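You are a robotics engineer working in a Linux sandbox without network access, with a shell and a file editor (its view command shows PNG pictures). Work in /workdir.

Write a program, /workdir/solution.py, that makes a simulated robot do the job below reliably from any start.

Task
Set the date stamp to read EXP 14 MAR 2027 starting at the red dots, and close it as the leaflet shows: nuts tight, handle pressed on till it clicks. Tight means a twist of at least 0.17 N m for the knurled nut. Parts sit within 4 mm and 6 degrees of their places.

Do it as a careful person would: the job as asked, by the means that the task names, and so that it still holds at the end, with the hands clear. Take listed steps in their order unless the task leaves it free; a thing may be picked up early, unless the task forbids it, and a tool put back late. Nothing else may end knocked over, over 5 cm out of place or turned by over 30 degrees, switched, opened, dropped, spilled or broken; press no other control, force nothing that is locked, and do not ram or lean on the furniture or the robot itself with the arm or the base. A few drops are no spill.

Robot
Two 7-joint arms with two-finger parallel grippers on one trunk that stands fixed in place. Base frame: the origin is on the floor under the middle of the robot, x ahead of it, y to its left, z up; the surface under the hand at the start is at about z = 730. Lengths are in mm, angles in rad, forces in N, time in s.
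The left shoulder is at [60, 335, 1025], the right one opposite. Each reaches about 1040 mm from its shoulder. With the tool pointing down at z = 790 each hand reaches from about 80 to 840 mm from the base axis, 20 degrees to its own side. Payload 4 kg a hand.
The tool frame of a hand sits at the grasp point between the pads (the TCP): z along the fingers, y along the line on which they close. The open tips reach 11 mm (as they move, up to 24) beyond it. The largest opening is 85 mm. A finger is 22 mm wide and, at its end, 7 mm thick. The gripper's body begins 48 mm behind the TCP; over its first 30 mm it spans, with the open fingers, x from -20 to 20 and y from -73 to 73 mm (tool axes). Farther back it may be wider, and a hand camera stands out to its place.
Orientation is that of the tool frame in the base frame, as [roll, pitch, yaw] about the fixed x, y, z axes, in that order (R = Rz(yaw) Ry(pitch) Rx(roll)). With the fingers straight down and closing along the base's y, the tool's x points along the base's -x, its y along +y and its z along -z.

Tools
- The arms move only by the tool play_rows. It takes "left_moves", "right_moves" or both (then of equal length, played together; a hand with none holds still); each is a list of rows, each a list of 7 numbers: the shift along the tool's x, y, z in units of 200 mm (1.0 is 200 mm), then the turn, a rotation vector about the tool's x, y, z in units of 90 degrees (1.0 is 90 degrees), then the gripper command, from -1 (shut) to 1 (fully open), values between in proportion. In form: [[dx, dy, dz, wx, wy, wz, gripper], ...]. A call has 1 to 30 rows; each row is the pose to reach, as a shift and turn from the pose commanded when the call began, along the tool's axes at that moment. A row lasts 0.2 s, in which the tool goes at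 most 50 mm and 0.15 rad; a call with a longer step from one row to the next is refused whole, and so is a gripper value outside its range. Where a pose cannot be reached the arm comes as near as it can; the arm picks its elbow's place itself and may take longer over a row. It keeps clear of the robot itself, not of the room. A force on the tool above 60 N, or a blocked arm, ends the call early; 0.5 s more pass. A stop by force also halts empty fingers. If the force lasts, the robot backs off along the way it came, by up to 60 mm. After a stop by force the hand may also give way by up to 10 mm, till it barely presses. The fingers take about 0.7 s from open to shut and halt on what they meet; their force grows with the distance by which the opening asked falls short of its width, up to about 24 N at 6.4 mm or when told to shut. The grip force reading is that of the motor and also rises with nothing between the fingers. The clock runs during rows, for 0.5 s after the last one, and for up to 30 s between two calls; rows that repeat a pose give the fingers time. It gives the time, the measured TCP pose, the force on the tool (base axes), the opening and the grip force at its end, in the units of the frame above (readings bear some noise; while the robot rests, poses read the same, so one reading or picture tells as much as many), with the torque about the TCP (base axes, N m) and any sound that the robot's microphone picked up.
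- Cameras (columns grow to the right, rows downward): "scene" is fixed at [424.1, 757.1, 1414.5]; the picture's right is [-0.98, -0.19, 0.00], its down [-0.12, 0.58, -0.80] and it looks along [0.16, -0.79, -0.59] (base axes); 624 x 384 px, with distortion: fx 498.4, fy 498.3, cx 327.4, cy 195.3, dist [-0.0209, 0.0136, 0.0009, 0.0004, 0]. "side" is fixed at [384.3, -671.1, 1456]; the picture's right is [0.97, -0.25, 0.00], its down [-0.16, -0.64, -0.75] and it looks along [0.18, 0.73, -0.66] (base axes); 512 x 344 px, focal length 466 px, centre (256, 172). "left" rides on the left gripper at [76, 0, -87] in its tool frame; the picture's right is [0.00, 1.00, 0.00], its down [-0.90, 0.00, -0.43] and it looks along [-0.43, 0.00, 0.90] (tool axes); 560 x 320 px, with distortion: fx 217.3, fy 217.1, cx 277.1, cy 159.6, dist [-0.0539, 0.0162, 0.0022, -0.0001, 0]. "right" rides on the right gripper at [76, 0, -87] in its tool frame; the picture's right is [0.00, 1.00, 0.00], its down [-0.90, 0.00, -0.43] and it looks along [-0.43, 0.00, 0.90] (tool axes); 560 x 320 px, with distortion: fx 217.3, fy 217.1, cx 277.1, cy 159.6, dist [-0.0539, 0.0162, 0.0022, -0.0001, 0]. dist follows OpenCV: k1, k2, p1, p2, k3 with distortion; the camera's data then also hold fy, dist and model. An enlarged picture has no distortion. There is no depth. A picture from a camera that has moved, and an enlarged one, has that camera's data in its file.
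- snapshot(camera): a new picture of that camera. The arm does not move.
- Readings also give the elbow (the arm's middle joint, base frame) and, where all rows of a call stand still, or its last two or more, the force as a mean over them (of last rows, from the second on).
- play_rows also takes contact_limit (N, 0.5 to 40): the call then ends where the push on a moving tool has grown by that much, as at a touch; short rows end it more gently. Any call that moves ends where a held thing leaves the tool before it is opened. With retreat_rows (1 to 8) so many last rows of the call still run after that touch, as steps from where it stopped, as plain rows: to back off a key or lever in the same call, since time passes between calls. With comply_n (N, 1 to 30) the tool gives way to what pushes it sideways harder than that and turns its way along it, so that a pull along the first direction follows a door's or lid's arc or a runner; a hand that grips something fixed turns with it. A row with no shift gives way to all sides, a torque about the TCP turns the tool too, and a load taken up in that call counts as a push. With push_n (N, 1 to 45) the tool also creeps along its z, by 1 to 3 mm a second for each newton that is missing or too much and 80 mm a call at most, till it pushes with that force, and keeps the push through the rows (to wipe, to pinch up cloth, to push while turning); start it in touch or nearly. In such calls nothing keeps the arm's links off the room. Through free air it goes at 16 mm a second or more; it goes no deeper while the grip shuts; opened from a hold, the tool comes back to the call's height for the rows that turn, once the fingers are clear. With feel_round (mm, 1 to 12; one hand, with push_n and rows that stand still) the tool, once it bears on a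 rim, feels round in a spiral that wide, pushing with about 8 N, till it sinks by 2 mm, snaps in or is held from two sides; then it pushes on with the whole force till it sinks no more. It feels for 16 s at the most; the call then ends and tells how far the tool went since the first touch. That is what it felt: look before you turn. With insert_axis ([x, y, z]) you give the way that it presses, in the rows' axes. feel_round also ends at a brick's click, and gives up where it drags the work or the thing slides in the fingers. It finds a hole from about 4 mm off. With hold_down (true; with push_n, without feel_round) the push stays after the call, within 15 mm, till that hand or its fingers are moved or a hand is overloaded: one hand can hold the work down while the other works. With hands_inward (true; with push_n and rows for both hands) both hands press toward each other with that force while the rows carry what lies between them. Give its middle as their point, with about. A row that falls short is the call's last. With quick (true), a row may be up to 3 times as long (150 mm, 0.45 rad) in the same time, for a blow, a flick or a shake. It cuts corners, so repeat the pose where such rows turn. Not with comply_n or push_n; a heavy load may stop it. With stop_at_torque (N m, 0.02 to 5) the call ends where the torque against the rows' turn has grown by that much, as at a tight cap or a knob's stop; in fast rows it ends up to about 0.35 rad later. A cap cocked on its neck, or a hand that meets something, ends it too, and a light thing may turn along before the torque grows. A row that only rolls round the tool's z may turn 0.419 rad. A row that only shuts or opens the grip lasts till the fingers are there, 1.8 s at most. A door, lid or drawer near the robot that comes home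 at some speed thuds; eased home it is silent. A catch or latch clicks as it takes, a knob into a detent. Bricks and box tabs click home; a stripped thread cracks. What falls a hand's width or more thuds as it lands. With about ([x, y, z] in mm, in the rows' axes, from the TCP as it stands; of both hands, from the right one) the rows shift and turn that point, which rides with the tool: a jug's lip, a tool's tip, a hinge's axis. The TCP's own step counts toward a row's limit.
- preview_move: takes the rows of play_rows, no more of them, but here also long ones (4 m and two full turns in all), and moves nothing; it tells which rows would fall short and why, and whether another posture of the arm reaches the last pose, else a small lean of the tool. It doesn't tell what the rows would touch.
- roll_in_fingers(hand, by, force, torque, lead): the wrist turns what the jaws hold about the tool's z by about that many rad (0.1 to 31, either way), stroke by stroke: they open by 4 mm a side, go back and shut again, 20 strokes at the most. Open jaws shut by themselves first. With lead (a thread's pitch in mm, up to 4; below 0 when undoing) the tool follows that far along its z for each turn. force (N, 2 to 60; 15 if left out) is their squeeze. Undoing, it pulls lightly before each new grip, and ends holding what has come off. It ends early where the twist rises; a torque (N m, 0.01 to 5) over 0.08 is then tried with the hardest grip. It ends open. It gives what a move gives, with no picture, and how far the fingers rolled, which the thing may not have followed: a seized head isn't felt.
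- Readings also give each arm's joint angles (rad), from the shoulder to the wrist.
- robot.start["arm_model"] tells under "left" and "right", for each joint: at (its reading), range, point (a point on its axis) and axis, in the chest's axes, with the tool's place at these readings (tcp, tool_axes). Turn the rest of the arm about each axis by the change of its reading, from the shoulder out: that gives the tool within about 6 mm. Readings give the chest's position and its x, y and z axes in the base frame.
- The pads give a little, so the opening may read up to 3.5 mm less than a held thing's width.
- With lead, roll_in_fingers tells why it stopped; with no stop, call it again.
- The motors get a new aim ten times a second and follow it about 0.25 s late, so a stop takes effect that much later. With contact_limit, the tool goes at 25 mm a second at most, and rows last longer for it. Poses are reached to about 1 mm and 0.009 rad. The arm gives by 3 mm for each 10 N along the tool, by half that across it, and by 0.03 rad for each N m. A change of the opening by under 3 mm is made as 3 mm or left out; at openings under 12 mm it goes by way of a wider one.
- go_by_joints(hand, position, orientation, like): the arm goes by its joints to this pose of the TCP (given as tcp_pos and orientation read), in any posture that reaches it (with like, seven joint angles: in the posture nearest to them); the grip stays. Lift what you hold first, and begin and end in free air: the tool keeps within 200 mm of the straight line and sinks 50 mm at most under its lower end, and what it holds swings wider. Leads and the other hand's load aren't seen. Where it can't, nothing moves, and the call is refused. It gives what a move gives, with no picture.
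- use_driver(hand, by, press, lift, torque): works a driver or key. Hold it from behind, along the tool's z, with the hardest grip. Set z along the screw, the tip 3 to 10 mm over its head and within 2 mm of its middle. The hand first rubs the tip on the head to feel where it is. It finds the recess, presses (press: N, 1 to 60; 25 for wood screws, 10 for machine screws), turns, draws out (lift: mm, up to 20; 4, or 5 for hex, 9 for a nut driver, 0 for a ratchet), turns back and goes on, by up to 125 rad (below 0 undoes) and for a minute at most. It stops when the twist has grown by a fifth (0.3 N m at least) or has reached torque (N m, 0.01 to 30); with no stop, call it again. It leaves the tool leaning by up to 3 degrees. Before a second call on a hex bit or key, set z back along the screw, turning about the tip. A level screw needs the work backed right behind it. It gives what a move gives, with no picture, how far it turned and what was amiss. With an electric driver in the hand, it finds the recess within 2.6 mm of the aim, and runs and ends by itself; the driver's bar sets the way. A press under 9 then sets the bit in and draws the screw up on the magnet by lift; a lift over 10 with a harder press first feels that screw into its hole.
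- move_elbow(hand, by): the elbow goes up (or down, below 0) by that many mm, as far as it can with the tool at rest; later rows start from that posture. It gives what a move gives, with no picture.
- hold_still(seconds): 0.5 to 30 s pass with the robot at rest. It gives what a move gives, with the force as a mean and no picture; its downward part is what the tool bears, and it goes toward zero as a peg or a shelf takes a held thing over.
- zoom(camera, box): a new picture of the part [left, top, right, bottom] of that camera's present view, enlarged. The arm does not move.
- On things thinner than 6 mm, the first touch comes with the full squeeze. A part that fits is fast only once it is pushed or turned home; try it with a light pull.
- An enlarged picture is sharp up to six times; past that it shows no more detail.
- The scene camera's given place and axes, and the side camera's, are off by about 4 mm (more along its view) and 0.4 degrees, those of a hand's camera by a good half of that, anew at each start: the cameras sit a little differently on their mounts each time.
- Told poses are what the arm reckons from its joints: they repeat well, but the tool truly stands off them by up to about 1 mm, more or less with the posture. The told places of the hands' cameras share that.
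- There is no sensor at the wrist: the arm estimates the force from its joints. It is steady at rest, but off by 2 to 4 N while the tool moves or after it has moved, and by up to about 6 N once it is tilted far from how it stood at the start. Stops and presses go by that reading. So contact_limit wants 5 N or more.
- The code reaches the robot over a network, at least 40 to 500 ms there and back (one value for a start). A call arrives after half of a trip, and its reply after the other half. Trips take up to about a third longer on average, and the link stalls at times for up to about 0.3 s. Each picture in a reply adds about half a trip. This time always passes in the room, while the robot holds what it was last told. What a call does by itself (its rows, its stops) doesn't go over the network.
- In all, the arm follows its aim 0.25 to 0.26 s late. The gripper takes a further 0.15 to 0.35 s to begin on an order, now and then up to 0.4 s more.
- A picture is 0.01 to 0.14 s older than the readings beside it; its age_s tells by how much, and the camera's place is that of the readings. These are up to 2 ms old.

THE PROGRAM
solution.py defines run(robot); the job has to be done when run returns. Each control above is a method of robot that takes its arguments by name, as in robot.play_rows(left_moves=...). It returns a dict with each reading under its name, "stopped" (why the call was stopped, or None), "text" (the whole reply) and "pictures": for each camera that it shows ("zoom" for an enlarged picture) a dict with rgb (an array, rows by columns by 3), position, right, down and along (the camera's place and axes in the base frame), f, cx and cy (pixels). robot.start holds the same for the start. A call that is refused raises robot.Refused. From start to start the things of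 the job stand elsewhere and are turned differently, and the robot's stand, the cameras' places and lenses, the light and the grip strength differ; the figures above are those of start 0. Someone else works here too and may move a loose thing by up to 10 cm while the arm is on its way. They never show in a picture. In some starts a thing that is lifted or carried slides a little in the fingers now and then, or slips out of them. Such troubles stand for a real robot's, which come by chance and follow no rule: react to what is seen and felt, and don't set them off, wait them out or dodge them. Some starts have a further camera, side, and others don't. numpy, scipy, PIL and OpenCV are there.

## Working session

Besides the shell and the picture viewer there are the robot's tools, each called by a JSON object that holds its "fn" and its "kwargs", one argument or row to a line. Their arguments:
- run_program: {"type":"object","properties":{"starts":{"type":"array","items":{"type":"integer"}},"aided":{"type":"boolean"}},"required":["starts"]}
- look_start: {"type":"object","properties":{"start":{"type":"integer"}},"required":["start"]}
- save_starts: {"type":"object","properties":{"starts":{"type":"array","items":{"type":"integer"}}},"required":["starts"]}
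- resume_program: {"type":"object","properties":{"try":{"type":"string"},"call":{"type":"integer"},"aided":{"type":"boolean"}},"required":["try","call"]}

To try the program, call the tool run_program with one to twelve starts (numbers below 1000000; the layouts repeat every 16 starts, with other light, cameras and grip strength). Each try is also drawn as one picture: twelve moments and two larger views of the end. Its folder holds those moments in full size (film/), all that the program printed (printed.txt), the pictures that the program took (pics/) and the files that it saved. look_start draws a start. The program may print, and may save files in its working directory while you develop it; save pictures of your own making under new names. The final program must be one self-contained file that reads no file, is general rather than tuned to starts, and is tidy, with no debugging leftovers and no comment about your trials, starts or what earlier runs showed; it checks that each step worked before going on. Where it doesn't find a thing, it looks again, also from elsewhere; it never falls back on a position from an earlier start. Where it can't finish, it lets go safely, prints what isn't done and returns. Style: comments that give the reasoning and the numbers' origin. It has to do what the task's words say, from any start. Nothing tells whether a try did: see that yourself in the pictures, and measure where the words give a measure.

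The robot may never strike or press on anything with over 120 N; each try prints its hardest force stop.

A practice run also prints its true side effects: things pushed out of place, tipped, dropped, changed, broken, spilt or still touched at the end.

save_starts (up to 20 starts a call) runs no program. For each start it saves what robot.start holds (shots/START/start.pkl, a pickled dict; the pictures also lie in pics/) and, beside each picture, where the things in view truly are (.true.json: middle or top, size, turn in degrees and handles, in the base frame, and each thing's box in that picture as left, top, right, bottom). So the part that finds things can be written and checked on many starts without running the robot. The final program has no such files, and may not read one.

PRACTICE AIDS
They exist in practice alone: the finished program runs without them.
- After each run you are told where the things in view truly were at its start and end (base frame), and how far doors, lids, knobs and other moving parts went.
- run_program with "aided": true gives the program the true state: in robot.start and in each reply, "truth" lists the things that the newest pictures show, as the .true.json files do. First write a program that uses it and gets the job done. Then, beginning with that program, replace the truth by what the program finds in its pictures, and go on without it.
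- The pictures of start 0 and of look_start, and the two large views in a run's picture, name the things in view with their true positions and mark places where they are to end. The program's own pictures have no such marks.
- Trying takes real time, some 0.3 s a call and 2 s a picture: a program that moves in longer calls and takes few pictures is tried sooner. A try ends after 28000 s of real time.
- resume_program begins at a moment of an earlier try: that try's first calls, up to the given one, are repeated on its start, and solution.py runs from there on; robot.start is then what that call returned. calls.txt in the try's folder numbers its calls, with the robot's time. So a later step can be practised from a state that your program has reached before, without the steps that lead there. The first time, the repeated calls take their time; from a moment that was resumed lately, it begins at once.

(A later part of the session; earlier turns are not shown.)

```bash
cd /workdir; ls; wc -l src/*.py
```

```text
__pycache__
base0.py
build.py
cal4.pkl
cal7.pkl
dbg.py
ds.py
ed.py
exp1.py
exp2.py
exp3.py
expc.py
fake.py
g1.py
g2.py
g3.py
geo.py
labels.pkl
lg.py
lib.py
log.txt
mksheet.py
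mont.py
pics
resume.txt
runs
shots
solution.py
src
start0
t1.py
t10.py
t11.py
t12.py
t2.py
t3.py
t4.py
t5.py
t6.py
t7.py
t8.py
t9.py
v
    9 src/00_head.py
  127 src/10_geometry.py
   64 src/15_labels.py
  166 src/20_parts.py
  249 src/30_arm.py
  140 src/40_picture.py
  113 src/45_fitting.py
  156 src/50_finding.py
   80 src/60_grasps.py
  164 src/70_bench.py
  203 src/80_handling.py
  243 src/90_job.py
 1714 total
```

```bash
cd /workdir; cat src/00_head.py src/10_geometry.py src/15_labels.py src/20_parts.py
```

```text
"""Sets the date stamp to EXP 14 MAR 2027 and closes it as its leaflet shows."""
from contextlib import suppress
from functools import cached_property, lru_cache
from itertools import chain, islice, product

import cv2
import numpy as np
from scipy.optimize import least_squares
from scipy.spatial.transform import Rotation

X, Y, Z = np.eye(3)
rad = np.radians


class Trouble(Exception):
    """A step did not work; the message says which."""


class Blocked(Trouble):
    """There is no clear way to where the hand should go."""


class Missed(Trouble):
    """A part is not where it should be, on the board or in the fingers. The step can be tried again."""


# ---------------------------------------------------------------- poses (4 x 4 matrices, mm)

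def turn(axis, angle):
    """The pose turned by angle about a unit axis through the origin."""
    x, y, z = axis
    k = np.array([[0, -z, y], [z, 0, -x], [-y, x, 0]])
    return pose(np.eye(3) + np.sin(angle) * k + (1 - np.cos(angle)) * k @ k)


def pose(axes=None, origin=(0, 0, 0)):
    t = np.eye(4)
    if axes is not None:
        t[:3, :3] = axes
    t[:3, 3] = origin
    return t


def shift(x=0, y=0, z=0):
    return pose(None, (x, y, z))


def nudge(six):
    """The pose of a shift and a rotation vector."""
    return pose(cv2.Rodrigues(np.array(six[3:], float))[0], six[:3])


def six(t):
    return np.r_[t[:3, 3], Rotation.from_matrix(t[:3, :3]).as_rotvec()]


def inv(t):
    return pose(t[:3, :3].T, -t[:3, :3].T @ t[:3, 3])


def carry(t, points):
    return np.asarray(points, float) @ t[:3, :3].T + t[:3, 3]


def at(t):
    return t[:3, 3]


def heading(t):
    return np.arctan2(t[1, 0], t[0, 0])


def lean(t):
    """Angle between a pose's z and the vertical."""
    return np.arccos(np.clip(t[2, 2], -1, 1))


def raised(t, by):
    return shift(z=by) @ t


def level(t, z=None):
    """The upright pose nearest to t, at height z if given."""
    return shift(t[0, 3], t[1, 3], t[2, 3] if z is None else z) @ turn(Z, heading(t))


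def gap(a, b):
    return np.linalg.norm(at(a) - at(b))


def wrap(angle):
    return (angle + np.pi) % (2 * np.pi) - np.pi


def unit(v):
    return v / np.linalg.norm(v, axis=-1, keepdims=True)


def aimed(yaw, tilt):
    """Tool axes from degrees. Yaw 0, tilt 0: fingers down, closing along y, camera towards -x.
    Tilt turns about the closing line; above 0 it lifts the camera over the fingertips."""
    return turn(Z, rad(yaw)) @ turn(Y, np.pi + rad(tilt))


def shell(low, high, step):
    """Points on the faces of a box, at most step apart."""
    ticks = [np.linspace(a, b, int(np.ceil((b - a) / step)) + 1) for a, b in zip(low, high)]
    points = np.stack(np.meshgrid(*ticks), -1).reshape(-1, 3)
    return points[(np.isclose(points, low) | np.isclose(points, high)).any(1)]


class Box:
    """An obstacle: the corners low and high in the axes of a pose, grown by a margin."""

    def __init__(self, t, low, high, margin=0.0):
        self.pose = t @ shift(*np.add(low, high) / 2)
        self.half = np.subtract(high, low) / 2 + margin

    def distance(self, points):
        out = np.abs((points - at(self.pose)) @ self.pose[:3, :3]) - self.half
        return np.linalg.norm(np.maximum(out, 0), axis=-1) + np.minimum(out.max(-1), 0)


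def clearance(some_balls, boxes):
    """Least distance between balls (rows of x, y, z, radius) and boxes."""
    return min((box.distance(some_balls[:, :3]) - some_balls[:, 3]).min() for box in boxes)


def balls(points, radius):
    return np.c_[points, np.full(len(points), float(radius))]


def moved(t, some_balls):
    return np.c_[carry(t, some_balls[:, :3]), some_balls[:, 3]]




# ---------------------------------------------------------------- the labels on the type blocks
# Each label as the hand camera sees it from above, one character per cell, with its wooden rim.

LABEL_CELL = 0.989                    # mm
SHADES = "@#%*+=-:. "
FIGURES = """
*============*|+============+|+============+|+-----------=+|+============+|+=--=========+|+============+
=............+|=.          .=|=.          .=|-.         ..=|=........   .=|-            =|=.   ........=
=.    ..    .+|=            =|=            =|-           .=|=.           =|-            =|=           .=
=.  :=**=:  .+|=    :=+-   .=|=   :=++=:   =|-   :=++=:  .=|=.    .-==:  =|=  -======-  =|= :=====++=:.=
=. :%@@@@%: .+|=  .=%@@*   .+|=  -%@@@@%-  =|-  =#@@@@%- .=|=.    -#@@-  =|= .%@@@@@@*  =|=.=@@@@@@@@=.=
=..*@#=+#@+..+|=..+##@@*   .+|= .%@#++#@%..=|- :#@%=+#@%..=|=.   .%@@@-  =|= .#@*====-  =|= :+****%@@-.=
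=.:#@= .+@#:.+|+..%*-%@*   .+|= -##-  +@#:.=|- -%%:  +@#:.=|=.  .+@%@@-  =|= .#@=       =|=     ..*@*..=
=.-@#-  -@#-.+|+..:..%@*   .+|= .::.  =@#:.=|-  ..   +@#:.=|=.  -#%=#@-  =|= :#@=:::.  .=|=      =@#- .=
=.=@#:  -@@-.+|+.   .%@*   .+|=      :%@%..=|=    .:=##+..=|=. .%#-:#@-  =|=.:#@%###*: .=|=     :%@+. .=
=.=@#:  -@@=.+|+.   .%@*.  .+|=     :*@#-  =|=    =#@#+. .=|=..+@+.:#@-  =|=.-@@@%#@@%:.=|=    .+@#:  .=
=.=@#:  -@@=.=|+.   .%@*.  .+|=    :%@#=.  =|=    -*%##=..=|=.:#%: :#@-  =|=.:**=::+@@=.=|=    :#@+   .=
=.=@#:  -@@-.=|+.   .%@*.  .+|=   -%@%-    =|=     ..+@#-.=|=.*@*--=@@+:.=|+.......:#@+.=|=    +@#:   .=
= -#@-  =@#:.=|+.   .%@*   .+|=. -#@%:     =|= :--   :#@=.=|=:%@@@@@@@@%:=|+..::...:#@+.=|=   .%@*.   .=
= .%@+..*@%..=|=    .%@*.  .+|=..%@%:....  =|=.+##- .=@@=.=|=.+****%@@%+.=|+.=##-..=@@=.=|=   :#@=    .=
=  +@#**@@= .=|= .+**#@#**-.=|=.=@@#*****-.=|= -#@#**#@#:.=|=      :#@-  =|+.-#@#**#@%:.=|=   =@@-    .=
=  .*#@@#+. .=|= .#@@@@@@@+.=|=.+@@@@@@@#=.=|=  =#@@@@#=..=|=      :##-  =|+..=#@@@@%-..=|=   =@#:    .=
=   .:==:.  .=|=  --------:.=|=.:========: =|=   :=++=:...+|=      .--.  =|+. .:-==-.. .=|=   :--.    .=
=            =|=  ..........=|=. ........  =|=  ..........+|=        .   =|+............=|=    ...... .=
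=            =|=.+%%%%%%%%+.=|=.+********+.=|=.+********+:+|=.+********+.=|+:+********+.=|=.+********+.=
=            =|=.+********+.=|=.+********+.=|=.+%%%%%%%%*:+|=.+********+.=|+:*%%%%%%%%+.=|=.+***%%%%%+.=
=.          .=|=............=|=............=|=..::::::::::+|=. ..........=|+............+|=............=
+============+|+============+|+============+|+============*|+============+|*++++++++====*|+============+
"""
WORDS = """
*===========+==============*|*========+++++++++++++++==+*|+--------==================+
=.    .............       .=|=.    .....................+|-.                        .=
=.                         =|=                         .+|-                         .=
=.                         =|=                         .+|-                         .=
=.                         =|=                         .+|-                         .=
=. ..........  .. .....    =|=                         .+|-                  .  .....=
=. =%%%%%=:*=..+*:=%%%%+.  =|=  -=:  -=:  :=:  :=++=-. .+|-  -+-  :+=   =+: -+:..+=..=
=. +#=---:.+%-=#=.+#=-+#+  =|=  *@+ .%#- .*#*. -#*+*#= .+|-  +@%. +@%. :%#+.:%+.=#=..=
=. +#-...  :%%%*..+#: .%*..=|=  *#%.-##- :%*%: -#-..%*..+|=  +#%:.%%%. =%+%:.=#=%*...=
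=. +@%***:  =@#- .+#=-=#+ .=|=  **%-+*#- =%:%=.-#+=+#= .+|=  +%*=-%*%..**:%=.:*##-...=
=. +@+===. .+##+..+@#%%*: .=|=  ***+%=%-.%%+%%.-@%*#*. .+|=  +%=*+*+%.:#*=#*..-@+....=
=. +#:.....-#=+#-.+#-::.  .=|=  *+-#%-%--#***#--#-.*%: .=|=  +*:%#-+%.=#%*%#-.-#=....=
=. +@*+++=:%*.:%*.+#:     .=|=  ++:%+:%-+%..:%+-#- :%+..=|=  +*.*%:+*:**..:#+.-#=....=
=. -*****+-*: .-*:=+.     .=|=  :: :..-.::   ::.-.  :-  =|=  -= -= -=.+-  .==.:+-....=
=.  .........  .....      .=|=                          =|-               ...........=
=.                        .=|=                          =|-              ............=
=.                        .=|=                          =|-             .............=
=. ...................... .=|=   ....................   =|-     .............:::::...=
=. -%%%%%%%%%%%%%%%%%%%%- .=|-  -*%%%%%%%%%%%%%%%%%%%-  =|-  -*%%%%%%%%%%%%%%%%%%%=..=
=. -********************- .=|-  -********************-  =|-  :********************=..=
=..........................=|-   .....................  -|=.  .........::::::::::::.:=
+==========================+|+=-======================--+|+===========+++++++++++++++*
"""


def cut_sheet(names, sheet):
    rows = [row.split("|") for row in sheet.strip("\n").split("\n")]
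    return {name: np.array([[SHADES.index(c) for c in row[k]] for row in rows], np.float32)
            for k, name in enumerate(names)}


LABELS = {**cut_sheet("0123457", FIGURES), **cut_sheet(("EXP", "MAR", "MAY"), WORDS)}


# ---------------------------------------------------------------- shapes
# Edges are rows of place and direction. A skin is rows of place, outward normal times area, and colour.

MAT, WOOD, BRASS, RED, DARK, GREY, GLASS = range(7)


def straight(a, b, count):
    a, b = np.array(a, float), np.array(b, float)
    return np.c_[a + np.outer(np.arange(count) + 0.5, b - a) / count, np.tile(unit(b - a), (count, 1))]


def circle(middle, radius, count):
    angle = np.arange(count) * 2 * np.pi / count
    out = np.c_[np.cos(angle), np.sin(angle), 0 * angle]
    return np.c_[middle + radius * out, np.cross(Z, out)]


def rectangle(x, y, z, step):
    corners = np.array([(-x, -y, z), (x, -y, z), (x, y, z), (-x, y, z)])
    return np.vstack([straight(a + unit(b - a), b - unit(b - a), int(np.linalg.norm(b - a) / step))
                      for a, b in zip(corners, np.roll(corners, -1, 0))])


def cells(low, high, step):
    """The middles of the cells that a box, a face or a line is cut into."""
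    counts = np.maximum(1, np.rint(np.subtract(high, low) / step)).astype(int)
    ticks = [a + (b - a) * (np.arange(n) + 0.5) / n for a, b, n in zip(low, high, counts)]
    return np.stack(np.meshgrid(*ticks), -1).reshape(-1, 3)


def face(low, high, normal, colour, step=2.0):
    points, size = cells(low, high, step), np.subtract(high, low)
    return np.c_[points, np.tile([*normal * size[size > 0].prod() / len(points), colour], (len(points), 1))]


def box_skin(x, y, bottom, top, colour, lid=None, base=None, step=2.0):
    ends = [(z, way, shade) for z, way, shade in ((top, Z, lid), (bottom, -Z, base)) if shade is not None]
    return np.vstack([*(face((s * x, -y, bottom), (s * x, y, top), s * X, colour, step) for s in (-1, 1)),
                      *(face((-x, s * y, bottom), (x, s * y, top), s * Y, colour, step) for s in (-1, 1)),
                      *(face((-x, -y, z), (x, y, z), way, shade, step) for z, way, shade in ends)])


def round_skin(outline, colour, step=2.0):
    """The skin of a turned part, from its (radius, height) outline, bottom to top."""
    rings = []
    for (r0, z0), (r1, z1) in zip(outline, outline[1:]):
        middles = straight((r0, 0, z0), (r1, 0, z1), max(1, round(np.hypot(r1 - r0, z1 - z0) / step)))
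        for radius, _, z in middles[:, :3]:
            out = circle(0, 1, max(4, round(2 * np.pi * radius / step)))[:, :3]
            normal = (out * (z1 - z0) - Z * (r1 - r0)) * 2 * np.pi * radius / (len(out) * len(middles))
            rings.append(np.c_[radius * out + z * Z, normal, np.full(len(out), colour)])
    return np.vstack(rings)


# ---------------------------------------------------------------- the stamp's parts
# All sizes are measured in calibrated pictures. The frame's axes: origin in the middle of its top,
# x from the red dots to the far end, y towards the leaflet (up, as the text reads), z up.

BOARD, TABLE = -18.0, -30.0           # heights of the green board and of the table
BOARD_SIZE = ((-305, -200), (305, 350))
LEAFLET_FOOT = 146.0
WALL = 510.0                          # behind the table
SEARCHED = ((-375, -250), (375, 300))  # loose things lie on the board or just beside it
SLOT_END = 77.8
TYPE_TOP = 16.5                       # of seated blocks and the wedge; the plate lies on it
STUDS, STUD_TOP = (-94.0, 94.0), 41.5
FRAME_EDGES = np.vstack([
    rectangle(106.45, 19.12, 0, 4), rectangle(78.2, 12.14, 0, 4),
    *(straight((-76, y, -12), (76, y, -12), 24) for y in (-8.56, 8.56)),       # the ledges in the slot
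    *(circle((-94.1, y, 0), 5.95, 20) for y in (-12, 12)),                     # the red dots
    *(circle((x, 0, STUD_TOP), 1.96, 12) for x in STUDS)])
FRAME_SKIN = np.vstack([
    *(face((-98, y - 4, 0), (-90, y + 4, 0), 8 * Z, RED) for y in (-12, 12)),    # the small dots count eightfold
    *(face((-78, y - 3, 0), (106, y + 3, 0), Z, GREY, 4) for y in (-15.5, 15.5)),
    face((79, -12, 0), (106, 12, 0), Z, GREY, 4),
    *(face((-70, y - 3, BOARD), (70, y + 3, BOARD), Z, MAT, 6) for y in (-40, 40))])


class Kind:
    """A kind of loose part. Its axes have their origin in its middle, z up as it is fitted.
    solids: the corners of boxes round it. tilts: the ways it can lie. spins: the turns about z that
    leave it the same. sides: where the pads can take it, as the turn about z, the width between the
    pads and the corners of the face or line that they touch. slant: how many degrees the tool may lean
    when it fits the part."""

    def __init__(self, name, solids, skin, tilts, sides, spins=(0,), slant=20, edges=None, label=None):
        self.name, self.solids, self.skin, self.sides, self.slant = name, solids, skin, sides, slant
        self.edges, self.label, self.half = edges, label, np.abs(skin[:, :3]).max(0)
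        self.spins = np.array([turn(Z, rad(angle)) for angle in spins])
        self.rests = [self.resting(turn(axis, rad(angle))) for axis, angle in tilts]
        self.balls = balls(np.vstack([shell(*solid, 8) for solid in solids]), 1)
        if label is not None:
            rows, columns = np.indices(label.shape).reshape(2, -1)
            cell = np.c_[columns + 0.5 - self.half[0], self.half[1] - 0.5 - rows] * LABEL_CELL
            self.label_points = np.insert(cell, 2, self.half[2], axis=1)

    def resting(self, t):
        """The pose t, raised so that the part just touches the height 0."""
        return raised(t, -carry(t, self.skin[:, :3])[:, 2].min())


def block(name, width, tilts, label=None):
    """A wooden block on a red rubber foot."""
    x = width / 2
    skin = np.vstack([box_skin(x, 11, -11.5, 16.5, WOOD, lid=GREY), box_skin(x - 1, 7.5, -16.5, -11.5, RED, base=RED)])
    return Kind(name, [((-x, -11, -16.5), (x, 11, 16.5))], skin, tilts, label=label,
                sides=[(0, 22, (-x, 0, -11.5), (x, 0, 16.5)), (90, width, (-11, 0, -11.5), (11, 0, 16.5))])


UPRIGHT, ON_A_SIDE, ON_ITS_HEAD = [(Y, 0)], [(Y, 90), (X, 90)], [(Y, 180)]
ANY_TURN = range(0, 360, 15)
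BLOCKS = {name: block(name, label.shape[1], UPRIGHT, label) for name, label in LABELS.items()}
# a block whose label does not face up is known by its width alone till it is stood up
TIPPED = [block("tipped block", width, ON_A_SIDE + ON_ITS_HEAD) for width in (14, 28)]
WEDGE = Kind("wedge", [((-7, -11, -14), (7, 11, 14))],
             np.vstack([box_skin(7, 11, -8, 14, BRASS, lid=BRASS), box_skin(5, 11, -14, -8, BRASS, base=BRASS)]),
             UPRIGHT + ON_A_SIDE, [(0, 22, (-7, 0, -14), (7, 0, 14)), (90, 14, (-11, 0, -8), (11, 0, 14))],
             spins=(0, 180), edges=rectangle(6.7, 10.72, 14, 1))
NUT = Kind("nut", [((-12, -12, -6.5), (12, 12, 6.5))], round_skin([(4, -6.5), (12, -6.5), (12, 6.5), (4, 6.5)], DARK),
           UPRIGHT + [(Y, 90)], [(0, 24, (0, 0, -6.5), (0, 0, 6.5))], spins=ANY_TURN, slant=4,
           edges=np.vstack([circle((0, 0, 6.5), 11.6, 48), circle((0, 0, 6.5), 3.7, 32)]))
HANDLE = Kind("handle", [((-12, -12, -34.5), (12, 12, 4)), ((-18, -18, 4), (18, 18, 34.5))],
              round_skin([(5, -34.5), (12, -34.5), (12, -16.5), (10.8, -16.5), (9, -7.5), (10.8, 1.5), (17, 11.5),
                          (18, 21.5), (14, 30), (6.5, 34), (0, 34.5)], RED, 2.5),
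              UPRIGHT + [(Y, 84)], [(0, 36, (0, 0, 14), (0, 0, 26))], spins=ANY_TURN)
PIN_TOP = 21.0                        # in the plate's axes
# The pin is the only hold on the plate that lets the hand lean towards the robot.
PLATE = Kind("plate", [((-107, -14, -5), (107, 14, 5)), ((-4, -4, 5), (4, 4, PIN_TOP))],
             box_skin(107, 14, -5, 5, GLASS, lid=GLASS, base=GLASS, step=3), UPRIGHT,
             [(90, 8, (0, 0, 5), (0, 0, PIN_TOP))], spins=(0, 180), slant=30,
             edges=np.vstack([rectangle(106.7, 13.85, 4.7, 3), circle((0, 0, PIN_TOP - 0.3), 3.75, 20),
                              *(circle((x, 0, 4.7), 3.7, 20) for x in STUDS)]))


class Thing:
    """A part where it was last seen, and how well it matched the pictures."""

    def __init__(self, kind, t, match=1.0):
        self.kind, self.pose, self.match = kind, t, match

    def boxes(self, margin=0.0):
        return [Box(self.pose, *solid, margin) for solid in self.kind.solids]


def stamp_frame(frame, margin=0.0):
    """The frame, its studs and the two ends of its cradle."""
    return [Box(frame, (-107, -19.5, BOARD), (107, 19.5, 0), margin),
            *(Box(frame, (x - 3, -3, 0), (x + 3, 3, STUD_TOP), margin) for x in STUDS),
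            *(Box(frame, (x - 17, -32, BOARD), (x + 17, 32, -8), margin) for x in (-101, 101))]


def leaflet(frame, margin=0.0):
    """Its stand is on the board behind the frame; it leans back by 30 degrees."""
    return Box(frame @ shift(0, LEAFLET_FOOT, BOARD) @ turn(X, rad(-30)), (-212, 0, 0), (212, 40, 308), margin)


def on_board(frame, points):
    place = carry(inv(frame), points)[..., :2]
    return ((BOARD_SIZE[0] < place) & (place < BOARD_SIZE[1])).all(-1)


def floor(frame, point):
    """The height of what a thing at this point stands on."""
    return frame[2, 3] + (BOARD if on_board(frame, point) else TABLE)
```

```bash
cd /workdir; cat src/30_arm.py
```

```text
# ---------------------------------------------------------------- the arms

OPEN = 85.0
START_HEIGHT = 730.0             # of the table, by the task
WRIST = 309.4                    # TCP to the point where the wrist's axes meet (from the arm model)
UPPER_ARM, FOREARM = 420.8, 314.4
REACH = 731.0                    # shoulder to wrist; 4 mm short of the straight arm
LIFT = 50.0                      # takes a part from the board to over the tops of all the others
CAMERA = np.array([75.6, 0, -86.2])   # in the tool frame
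CAMERA_TILT = rad(25.5)          # its line of sight leans this much towards the fingers
MOUNT_ERROR = np.array([2, 2, 4, 0.005, 0.005, 0.005])   # how far its told pose is off, by the task


def fingertip(opening):
    """How far the tips reach beyond the TCP: they ride on 57 mm links, 11 mm when open."""
    return min(24.5, np.sqrt(57.2 ** 2 - (opening / 2 - 4.9) ** 2) - 32)


def finger_boxes(opening):
    """Pad, its backing, knuckle and links of the finger on the +y side, as measured in pictures of them."""
    tip, inner = fingertip(opening), opening / 2
    return [((-11, inner, tip - 38), (11, inner + 7.5, tip)),
            ((-7, inner + 7.5, tip - 38), (7, inner + 14.5, tip - 6)),
            ((-15, inner + 2, tip - 55), (15, inner + 30, tip - 40)),
            ((-18, 20, -90), (18, max(62, inner + 30), tip - 65))]


@lru_cache(maxsize=None)
def hand_balls(opening):
    """The hand's outline in the tool frame. The radii are safety margins: small at the pads, which
    have to come close to things."""
    finger = np.vstack([balls(shell(*box, step), radius) for box, step, radius
                        in zip(finger_boxes(opening), (7.5, 8, 15, 22), (1, 1, 4, 7))])
    return np.vstack([
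        finger, finger * (1, -1, 1, 1),
        balls(shell((-18, -24, -80), (18, 24, -50), 18), 4),           # palm
        balls(shell((-55, -19, -120), (-35, 19, -83), 20), 7),         # box opposite the camera
        balls(shell((68, -21, -115), (99, 21, -84), 21), 7),           # camera
        balls(shell((40, -45, -162), (78, 45, -143), 30), 10),         # housing on the wrist
        balls([(0, 0, z) for z in (-115, -145, -180, -215)], 47),
        balls([(0, 0, z) for z in (-260, -WRIST)], 68)])


class Arm:
    """One arm: its kinematics, its last readings and the plain moves."""

    def __init__(self, link, name):
        self.link, self.name = link, name
        self.side = 1 if name == "left" else -1
        start = link.robot.start
        model = start["arm_model"][name]
        chest = pose(np.array(start["chest axes"]).T, start["chest position"])
        self.zero, self.limits = np.array(model["at"]), np.array(model["range"])
        self.points = carry(chest, model["point"])
        self.axes = unit(np.array(model["axis"]) @ chest[:3, :3].T)
        self.tool = chest @ pose(Rotation.from_matrix(np.array(model["tool_axes"]).T).as_matrix(), model["tcp"])
        self.shoulder = np.r_[self.points[0, 0], self.points[1, 1:]]
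        self.lens = {key: start["pictures"][name][key] for key in ("f", "cx", "cy", "rgb")}
        self.start = self.now
        self.order = self.now        # the pose last commanded, from which rows count
        self.opening = OPEN          # the opening last commanded
        self.mount = np.eye(4)       # the camera's true pose in its told pose
        self.held = None             # the Thing in the fingers, its pose in the tool frame
        self.grasp = None            # the Grasp it was taken in

    def read(self, what):
        return np.array(self.link.last[f"{self.name}_{what}"], float)

    @property
    def now(self):
        return pose(Rotation.from_euler("xyz", self.read("orientation")).as_matrix(), self.read("tcp_pos"))

    @property
    def width(self):
        return float(self.read("width"))

    def forward(self, joints):
        """The tool's pose and each joint's point and axis at these joint angles."""
        t, points, axes = np.eye(4), [], []
        for point, axis, angle in zip(self.points, self.axes, joints - self.zero):
            points.append(carry(t, point))
            axes.append(t[:3, :3] @ axis)
            step = turn(axis, angle)
            step[:3, 3] = point - step[:3, :3] @ point
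            t = t @ step
        return t @ self.tool, np.array(points), np.array(axes)

    def stretch(self, t):
        return np.linalg.norm(carry(t, (0, 0, -WRIST)) - self.shoulder)

    def posture(self, t, reach=REACH):
        """Joint angles that reach t with the elbow up and room left in every joint, or None."""
        stretch = self.stretch(t)
        if not 300 < stretch < reach:
            return None
        way = carry(t, (0, 0, -WRIST)) - self.shoulder
        bend = np.arccos(min(0.995, (stretch ** 2 - UPPER_ARM ** 2 - FOREARM ** 2) / (2 * UPPER_ARM * FOREARM)))
        lift = (np.arctan2(np.hypot(*way[:2]), way[2])
                - np.arctan2(FOREARM * np.sin(bend), UPPER_ARM + FOREARM * np.cos(bend)))
        free = [0, 1, 3, 4, 5, 6]
        for swivel in (-0.3, 0.35, -0.95):     # swinging the elbow shifts the last joint's dead zone
            q = np.array([-self.side * np.arctan2(way[1], way[0]), lift, swivel, bend, 0, np.pi - lift - bend, 0])
            tool, _, axes = self.forward(q)
            left = inv(tool) @ t
            q[6] = np.arctan2(left[1, 0] - left[0, 1], left[0, 0] + left[1, 1]) * np.sign(axes[6] @ tool[:3, 2])
            for _ in range(25):
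                tool, points, axes = self.forward(q)
                # 300 mm per rad weighs turns like shifts
                miss = np.r_[at(t) - at(tool), 300 * cv2.Rodrigues(t[:3, :3] @ tool[:3, :3].T)[0].ravel()]
                if np.linalg.norm(miss) < 0.5:
                    q = wrap(q)
                    room = np.minimum(q - self.limits[:, 0], self.limits[:, 1] - q)
                    # a nearly straight wrist (sixth joint) would swing round in small moves
                    if (room > (0.1, 0.1, 0.1, 0.02, 0.5, 0.1, 0.2)).all() and q[5] > 0.3:
                        return q
                    break
                slope = np.vstack([np.cross(axes, at(tool) - points).T, 300 * axes.T])[:, free]
                step = np.linalg.solve(slope.T @ slope + 25 * np.eye(6), slope.T @ miss)
                q[free] += step * min(1, 0.5 / np.abs(step).max())
        return None

    def outline(self, joints, opening, loaded=True):
        """Balls round hand, load and forearm at these joint angles."""
        tool, points, _ = self.forward(joints)
        load = [moved(self.held.pose, self.held.kind.balls)] if self.held and loaded else []
        hand = moved(tool, np.vstack([hand_balls(round(opening)), *load]))
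        return np.vstack([hand, balls(np.linspace(points[3], points[5], 6), 60)])

    def play(self, poses, **options):
        """Play one row for each of these poses (base frame); returns the reply."""
        rows = [six(inv(self.order) @ t) / (200, 200, 200, np.pi / 2, np.pi / 2, np.pi / 2) for t in poses]
        rows = [[*map(float, row), 2 * self.opening / OPEN - 1] for row in rows]
        reply = self.link.call("play_rows", **{self.name + "_moves": rows}, **options)
        # after a stop, a push or a row that fell short the arm is not where the rows said
        lost = reply["stopped"] or "push_n" in options or gap(self.now, poses[-1]) > 12
        self.order = self.now if lost else poses[-1]
        self.check_hold()
        return reply

    def roll(self, centre, angle, step, **options):
        """Turn the tool clockwise about the upright through a point. Only a plain roll may go fast."""
        axis, pivot = -self.order[2, :3], carry(inv(self.order), centre)
        if tool_lean(self.now) < rad(2):
            axis, pivot = Z, np.zeros(3)
        else:
            step, options["about"] = min(step, 0.14), pivot.tolist()
        count = int(np.clip(np.ceil(abs(angle) / step), 1, 30))
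        rows = [[0, 0, 0, *map(float, axis * angle * (k + 1) / count / (np.pi / 2)), 2 * self.opening / OPEN - 1] for k in range(count)]
        reply = self.link.call("play_rows", **{self.name + "_moves": rows}, **options)
        self.order = self.now if reply["stopped"] else self.order @ shift(*pivot) @ turn(axis, angle) @ shift(*-pivot)
        return reply

    def room_to_roll(self, centre, way):
        """How far the tool can roll (way 1: clockwise) before the last joint or the arm's reach ends."""
        joints = self.read("joint angles")
        tool, _, axes = self.forward(joints)
        sense = way * np.sign(axes[6] @ tool[:3, 2])
        angles = np.arange(0.05, self.limits[6, 1] - 0.25 - sense * joints[6], 0.05)
        reached = [self.stretch(shift(*centre) @ turn(Z, -way * angle) @ shift(*-centre) @ self.now) < REACH + 1 for angle in angles]
        return 0.05 * (reached + [False]).index(False)

    def check_hold(self):
        # the pads give by up to 3.5 mm
        if self.held and self.width < self.grasp.width - 4:
            raise Missed(f"the {self.held.kind.name} left the fingers")

    def line(self, goal, step=20.0, rest=0, **options):
        """Go straight to goal by step mm a row, then stay for rest rows."""
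        way = six(inv(self.order) @ goal)
        count = int(np.clip(np.ceil(max(np.linalg.norm(way[:3]) / step, np.linalg.norm(way[3:]) / 0.1)), 1, 30 - rest))
        return self.play([self.order @ nudge(way * (k + 1) / count) for k in range(count)] + [goal] * rest, **options)

    def steer(self, goal, step=20.0, **options):
        """Like line, but making up for what the last move missed by. Friction keeps the tool up to
        1.5 mm off its order, and steadily so while it moves one way."""
        return self.line(goal @ inv(self.now) @ self.order, step, **options)

    def slide(self, way, step=20.0, **options):
        return self.line(shift(*way) @ self.order, step, **options)

    def set_fingers(self, opening):
        """Open or shut; a row that does nothing else lasts till the fingers are there."""
        if opening != self.opening:
            self.opening = opening
            self.play([self.order] * 2)
        return self.width

    def swing(self, goal, joints):
        reply = self.link.call("go_by_joints", hand=self.name, position=at(goal).tolist(), like=joints.tolist(),
                               orientation=Rotation.from_matrix(goal[:3, :3]).as_euler("xyz").tolist())
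        self.order = self.now if reply["stopped"] else goal
        self.check_hold()
        if reply["stopped"]:
            raise Missed(f"the {self.name} arm was stopped on its way")

    def camera(self, tool=None):
        """The camera's pose (picture's right, its down, line of sight) with the tool at this pose."""
        tool = self.now if tool is None else tool
        return tool @ shift(*CAMERA) @ turn(Y, -CAMERA_TILT) @ turn(Z, np.pi / 2) @ self.mount

    def picture(self, point, span):
        """An enlarged picture round a point, at least span mm high there if the lens allows."""
        lens = self.lens
        height, width = lens["rgb"].shape[:2]
        x, y, depth = carry(inv(self.camera()), point)
        half = np.array([width, height]) / 2 / np.clip(height * depth / (lens["f"] * span), 1, 6)
        centre = np.clip((lens["cx"] + lens["f"] * x / depth, lens["cy"] + lens["f"] * y / depth),
                         half, (width, height) - half)
        box = np.rint(np.r_[centre - half, centre + half]).astype(int).tolist()
        data = self.link.robot.zoom(camera=self.name, box=box)["pictures"]["zoom"]
        self.link.keep(self, data)  #DBG
        return Picture(data, self)


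class Link:
    """The robot and its latest readings."""

    def __init__(self, robot):
        self.robot, self.last = robot, robot.start
        self.calls, self.pics, self.logf = 0, 0, open("log.txt", "w", buffering=1)  #DBG

    def call(self, control, **arguments):
        self.last = getattr(self.robot, control)(**arguments)
        self.note(control, arguments)  #DBG
        return self.last
#DBG<

    def note(self, control, a):
        self.calls += 1
        r = self.last
        h = a.get("hand") or ("left" if "left_moves" in a else "right")
        o = {k: v for k, v in a.items() if k not in ("left_moves", "right_moves", "hand", "position", "like", "orientation")}
        extra = [l for l in r["text"].split("\n") if not l.startswith(("left_", "right_", "chest", "clock", "left joints", "right joints"))]
        self.log(f"  [{self.calls}] {r['clock']} {control} {h} {o or ''} p{r[h + '_tcp_pos']} F{r[h + '_contact_force']} T{r[h + '_torque']} w{r[h + '_width']} g{r[h + '_grip_force']}", r["stopped"] or "", *extra)

    def log(self, *a):
        print(*a, file=self.logf)

    def keep(self, arm, data):
        import pickle
        self.calls += 1
        self.pics += 1
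        d = dict(data)
        d["rgb"] = cv2.imencode(".png", data["rgb"])[1]
        pickle.dump(dict(data=d, hand=arm.name, tool=arm.now, mount=arm.mount, opening=float(arm.read("width")), truth=self.last.get("truth")), open(f"p{self.calls:04d}.pkl", "wb"))
        self.log(f"  [{self.calls}] picture {arm.name} f{data['f']}")
#DBG>
```

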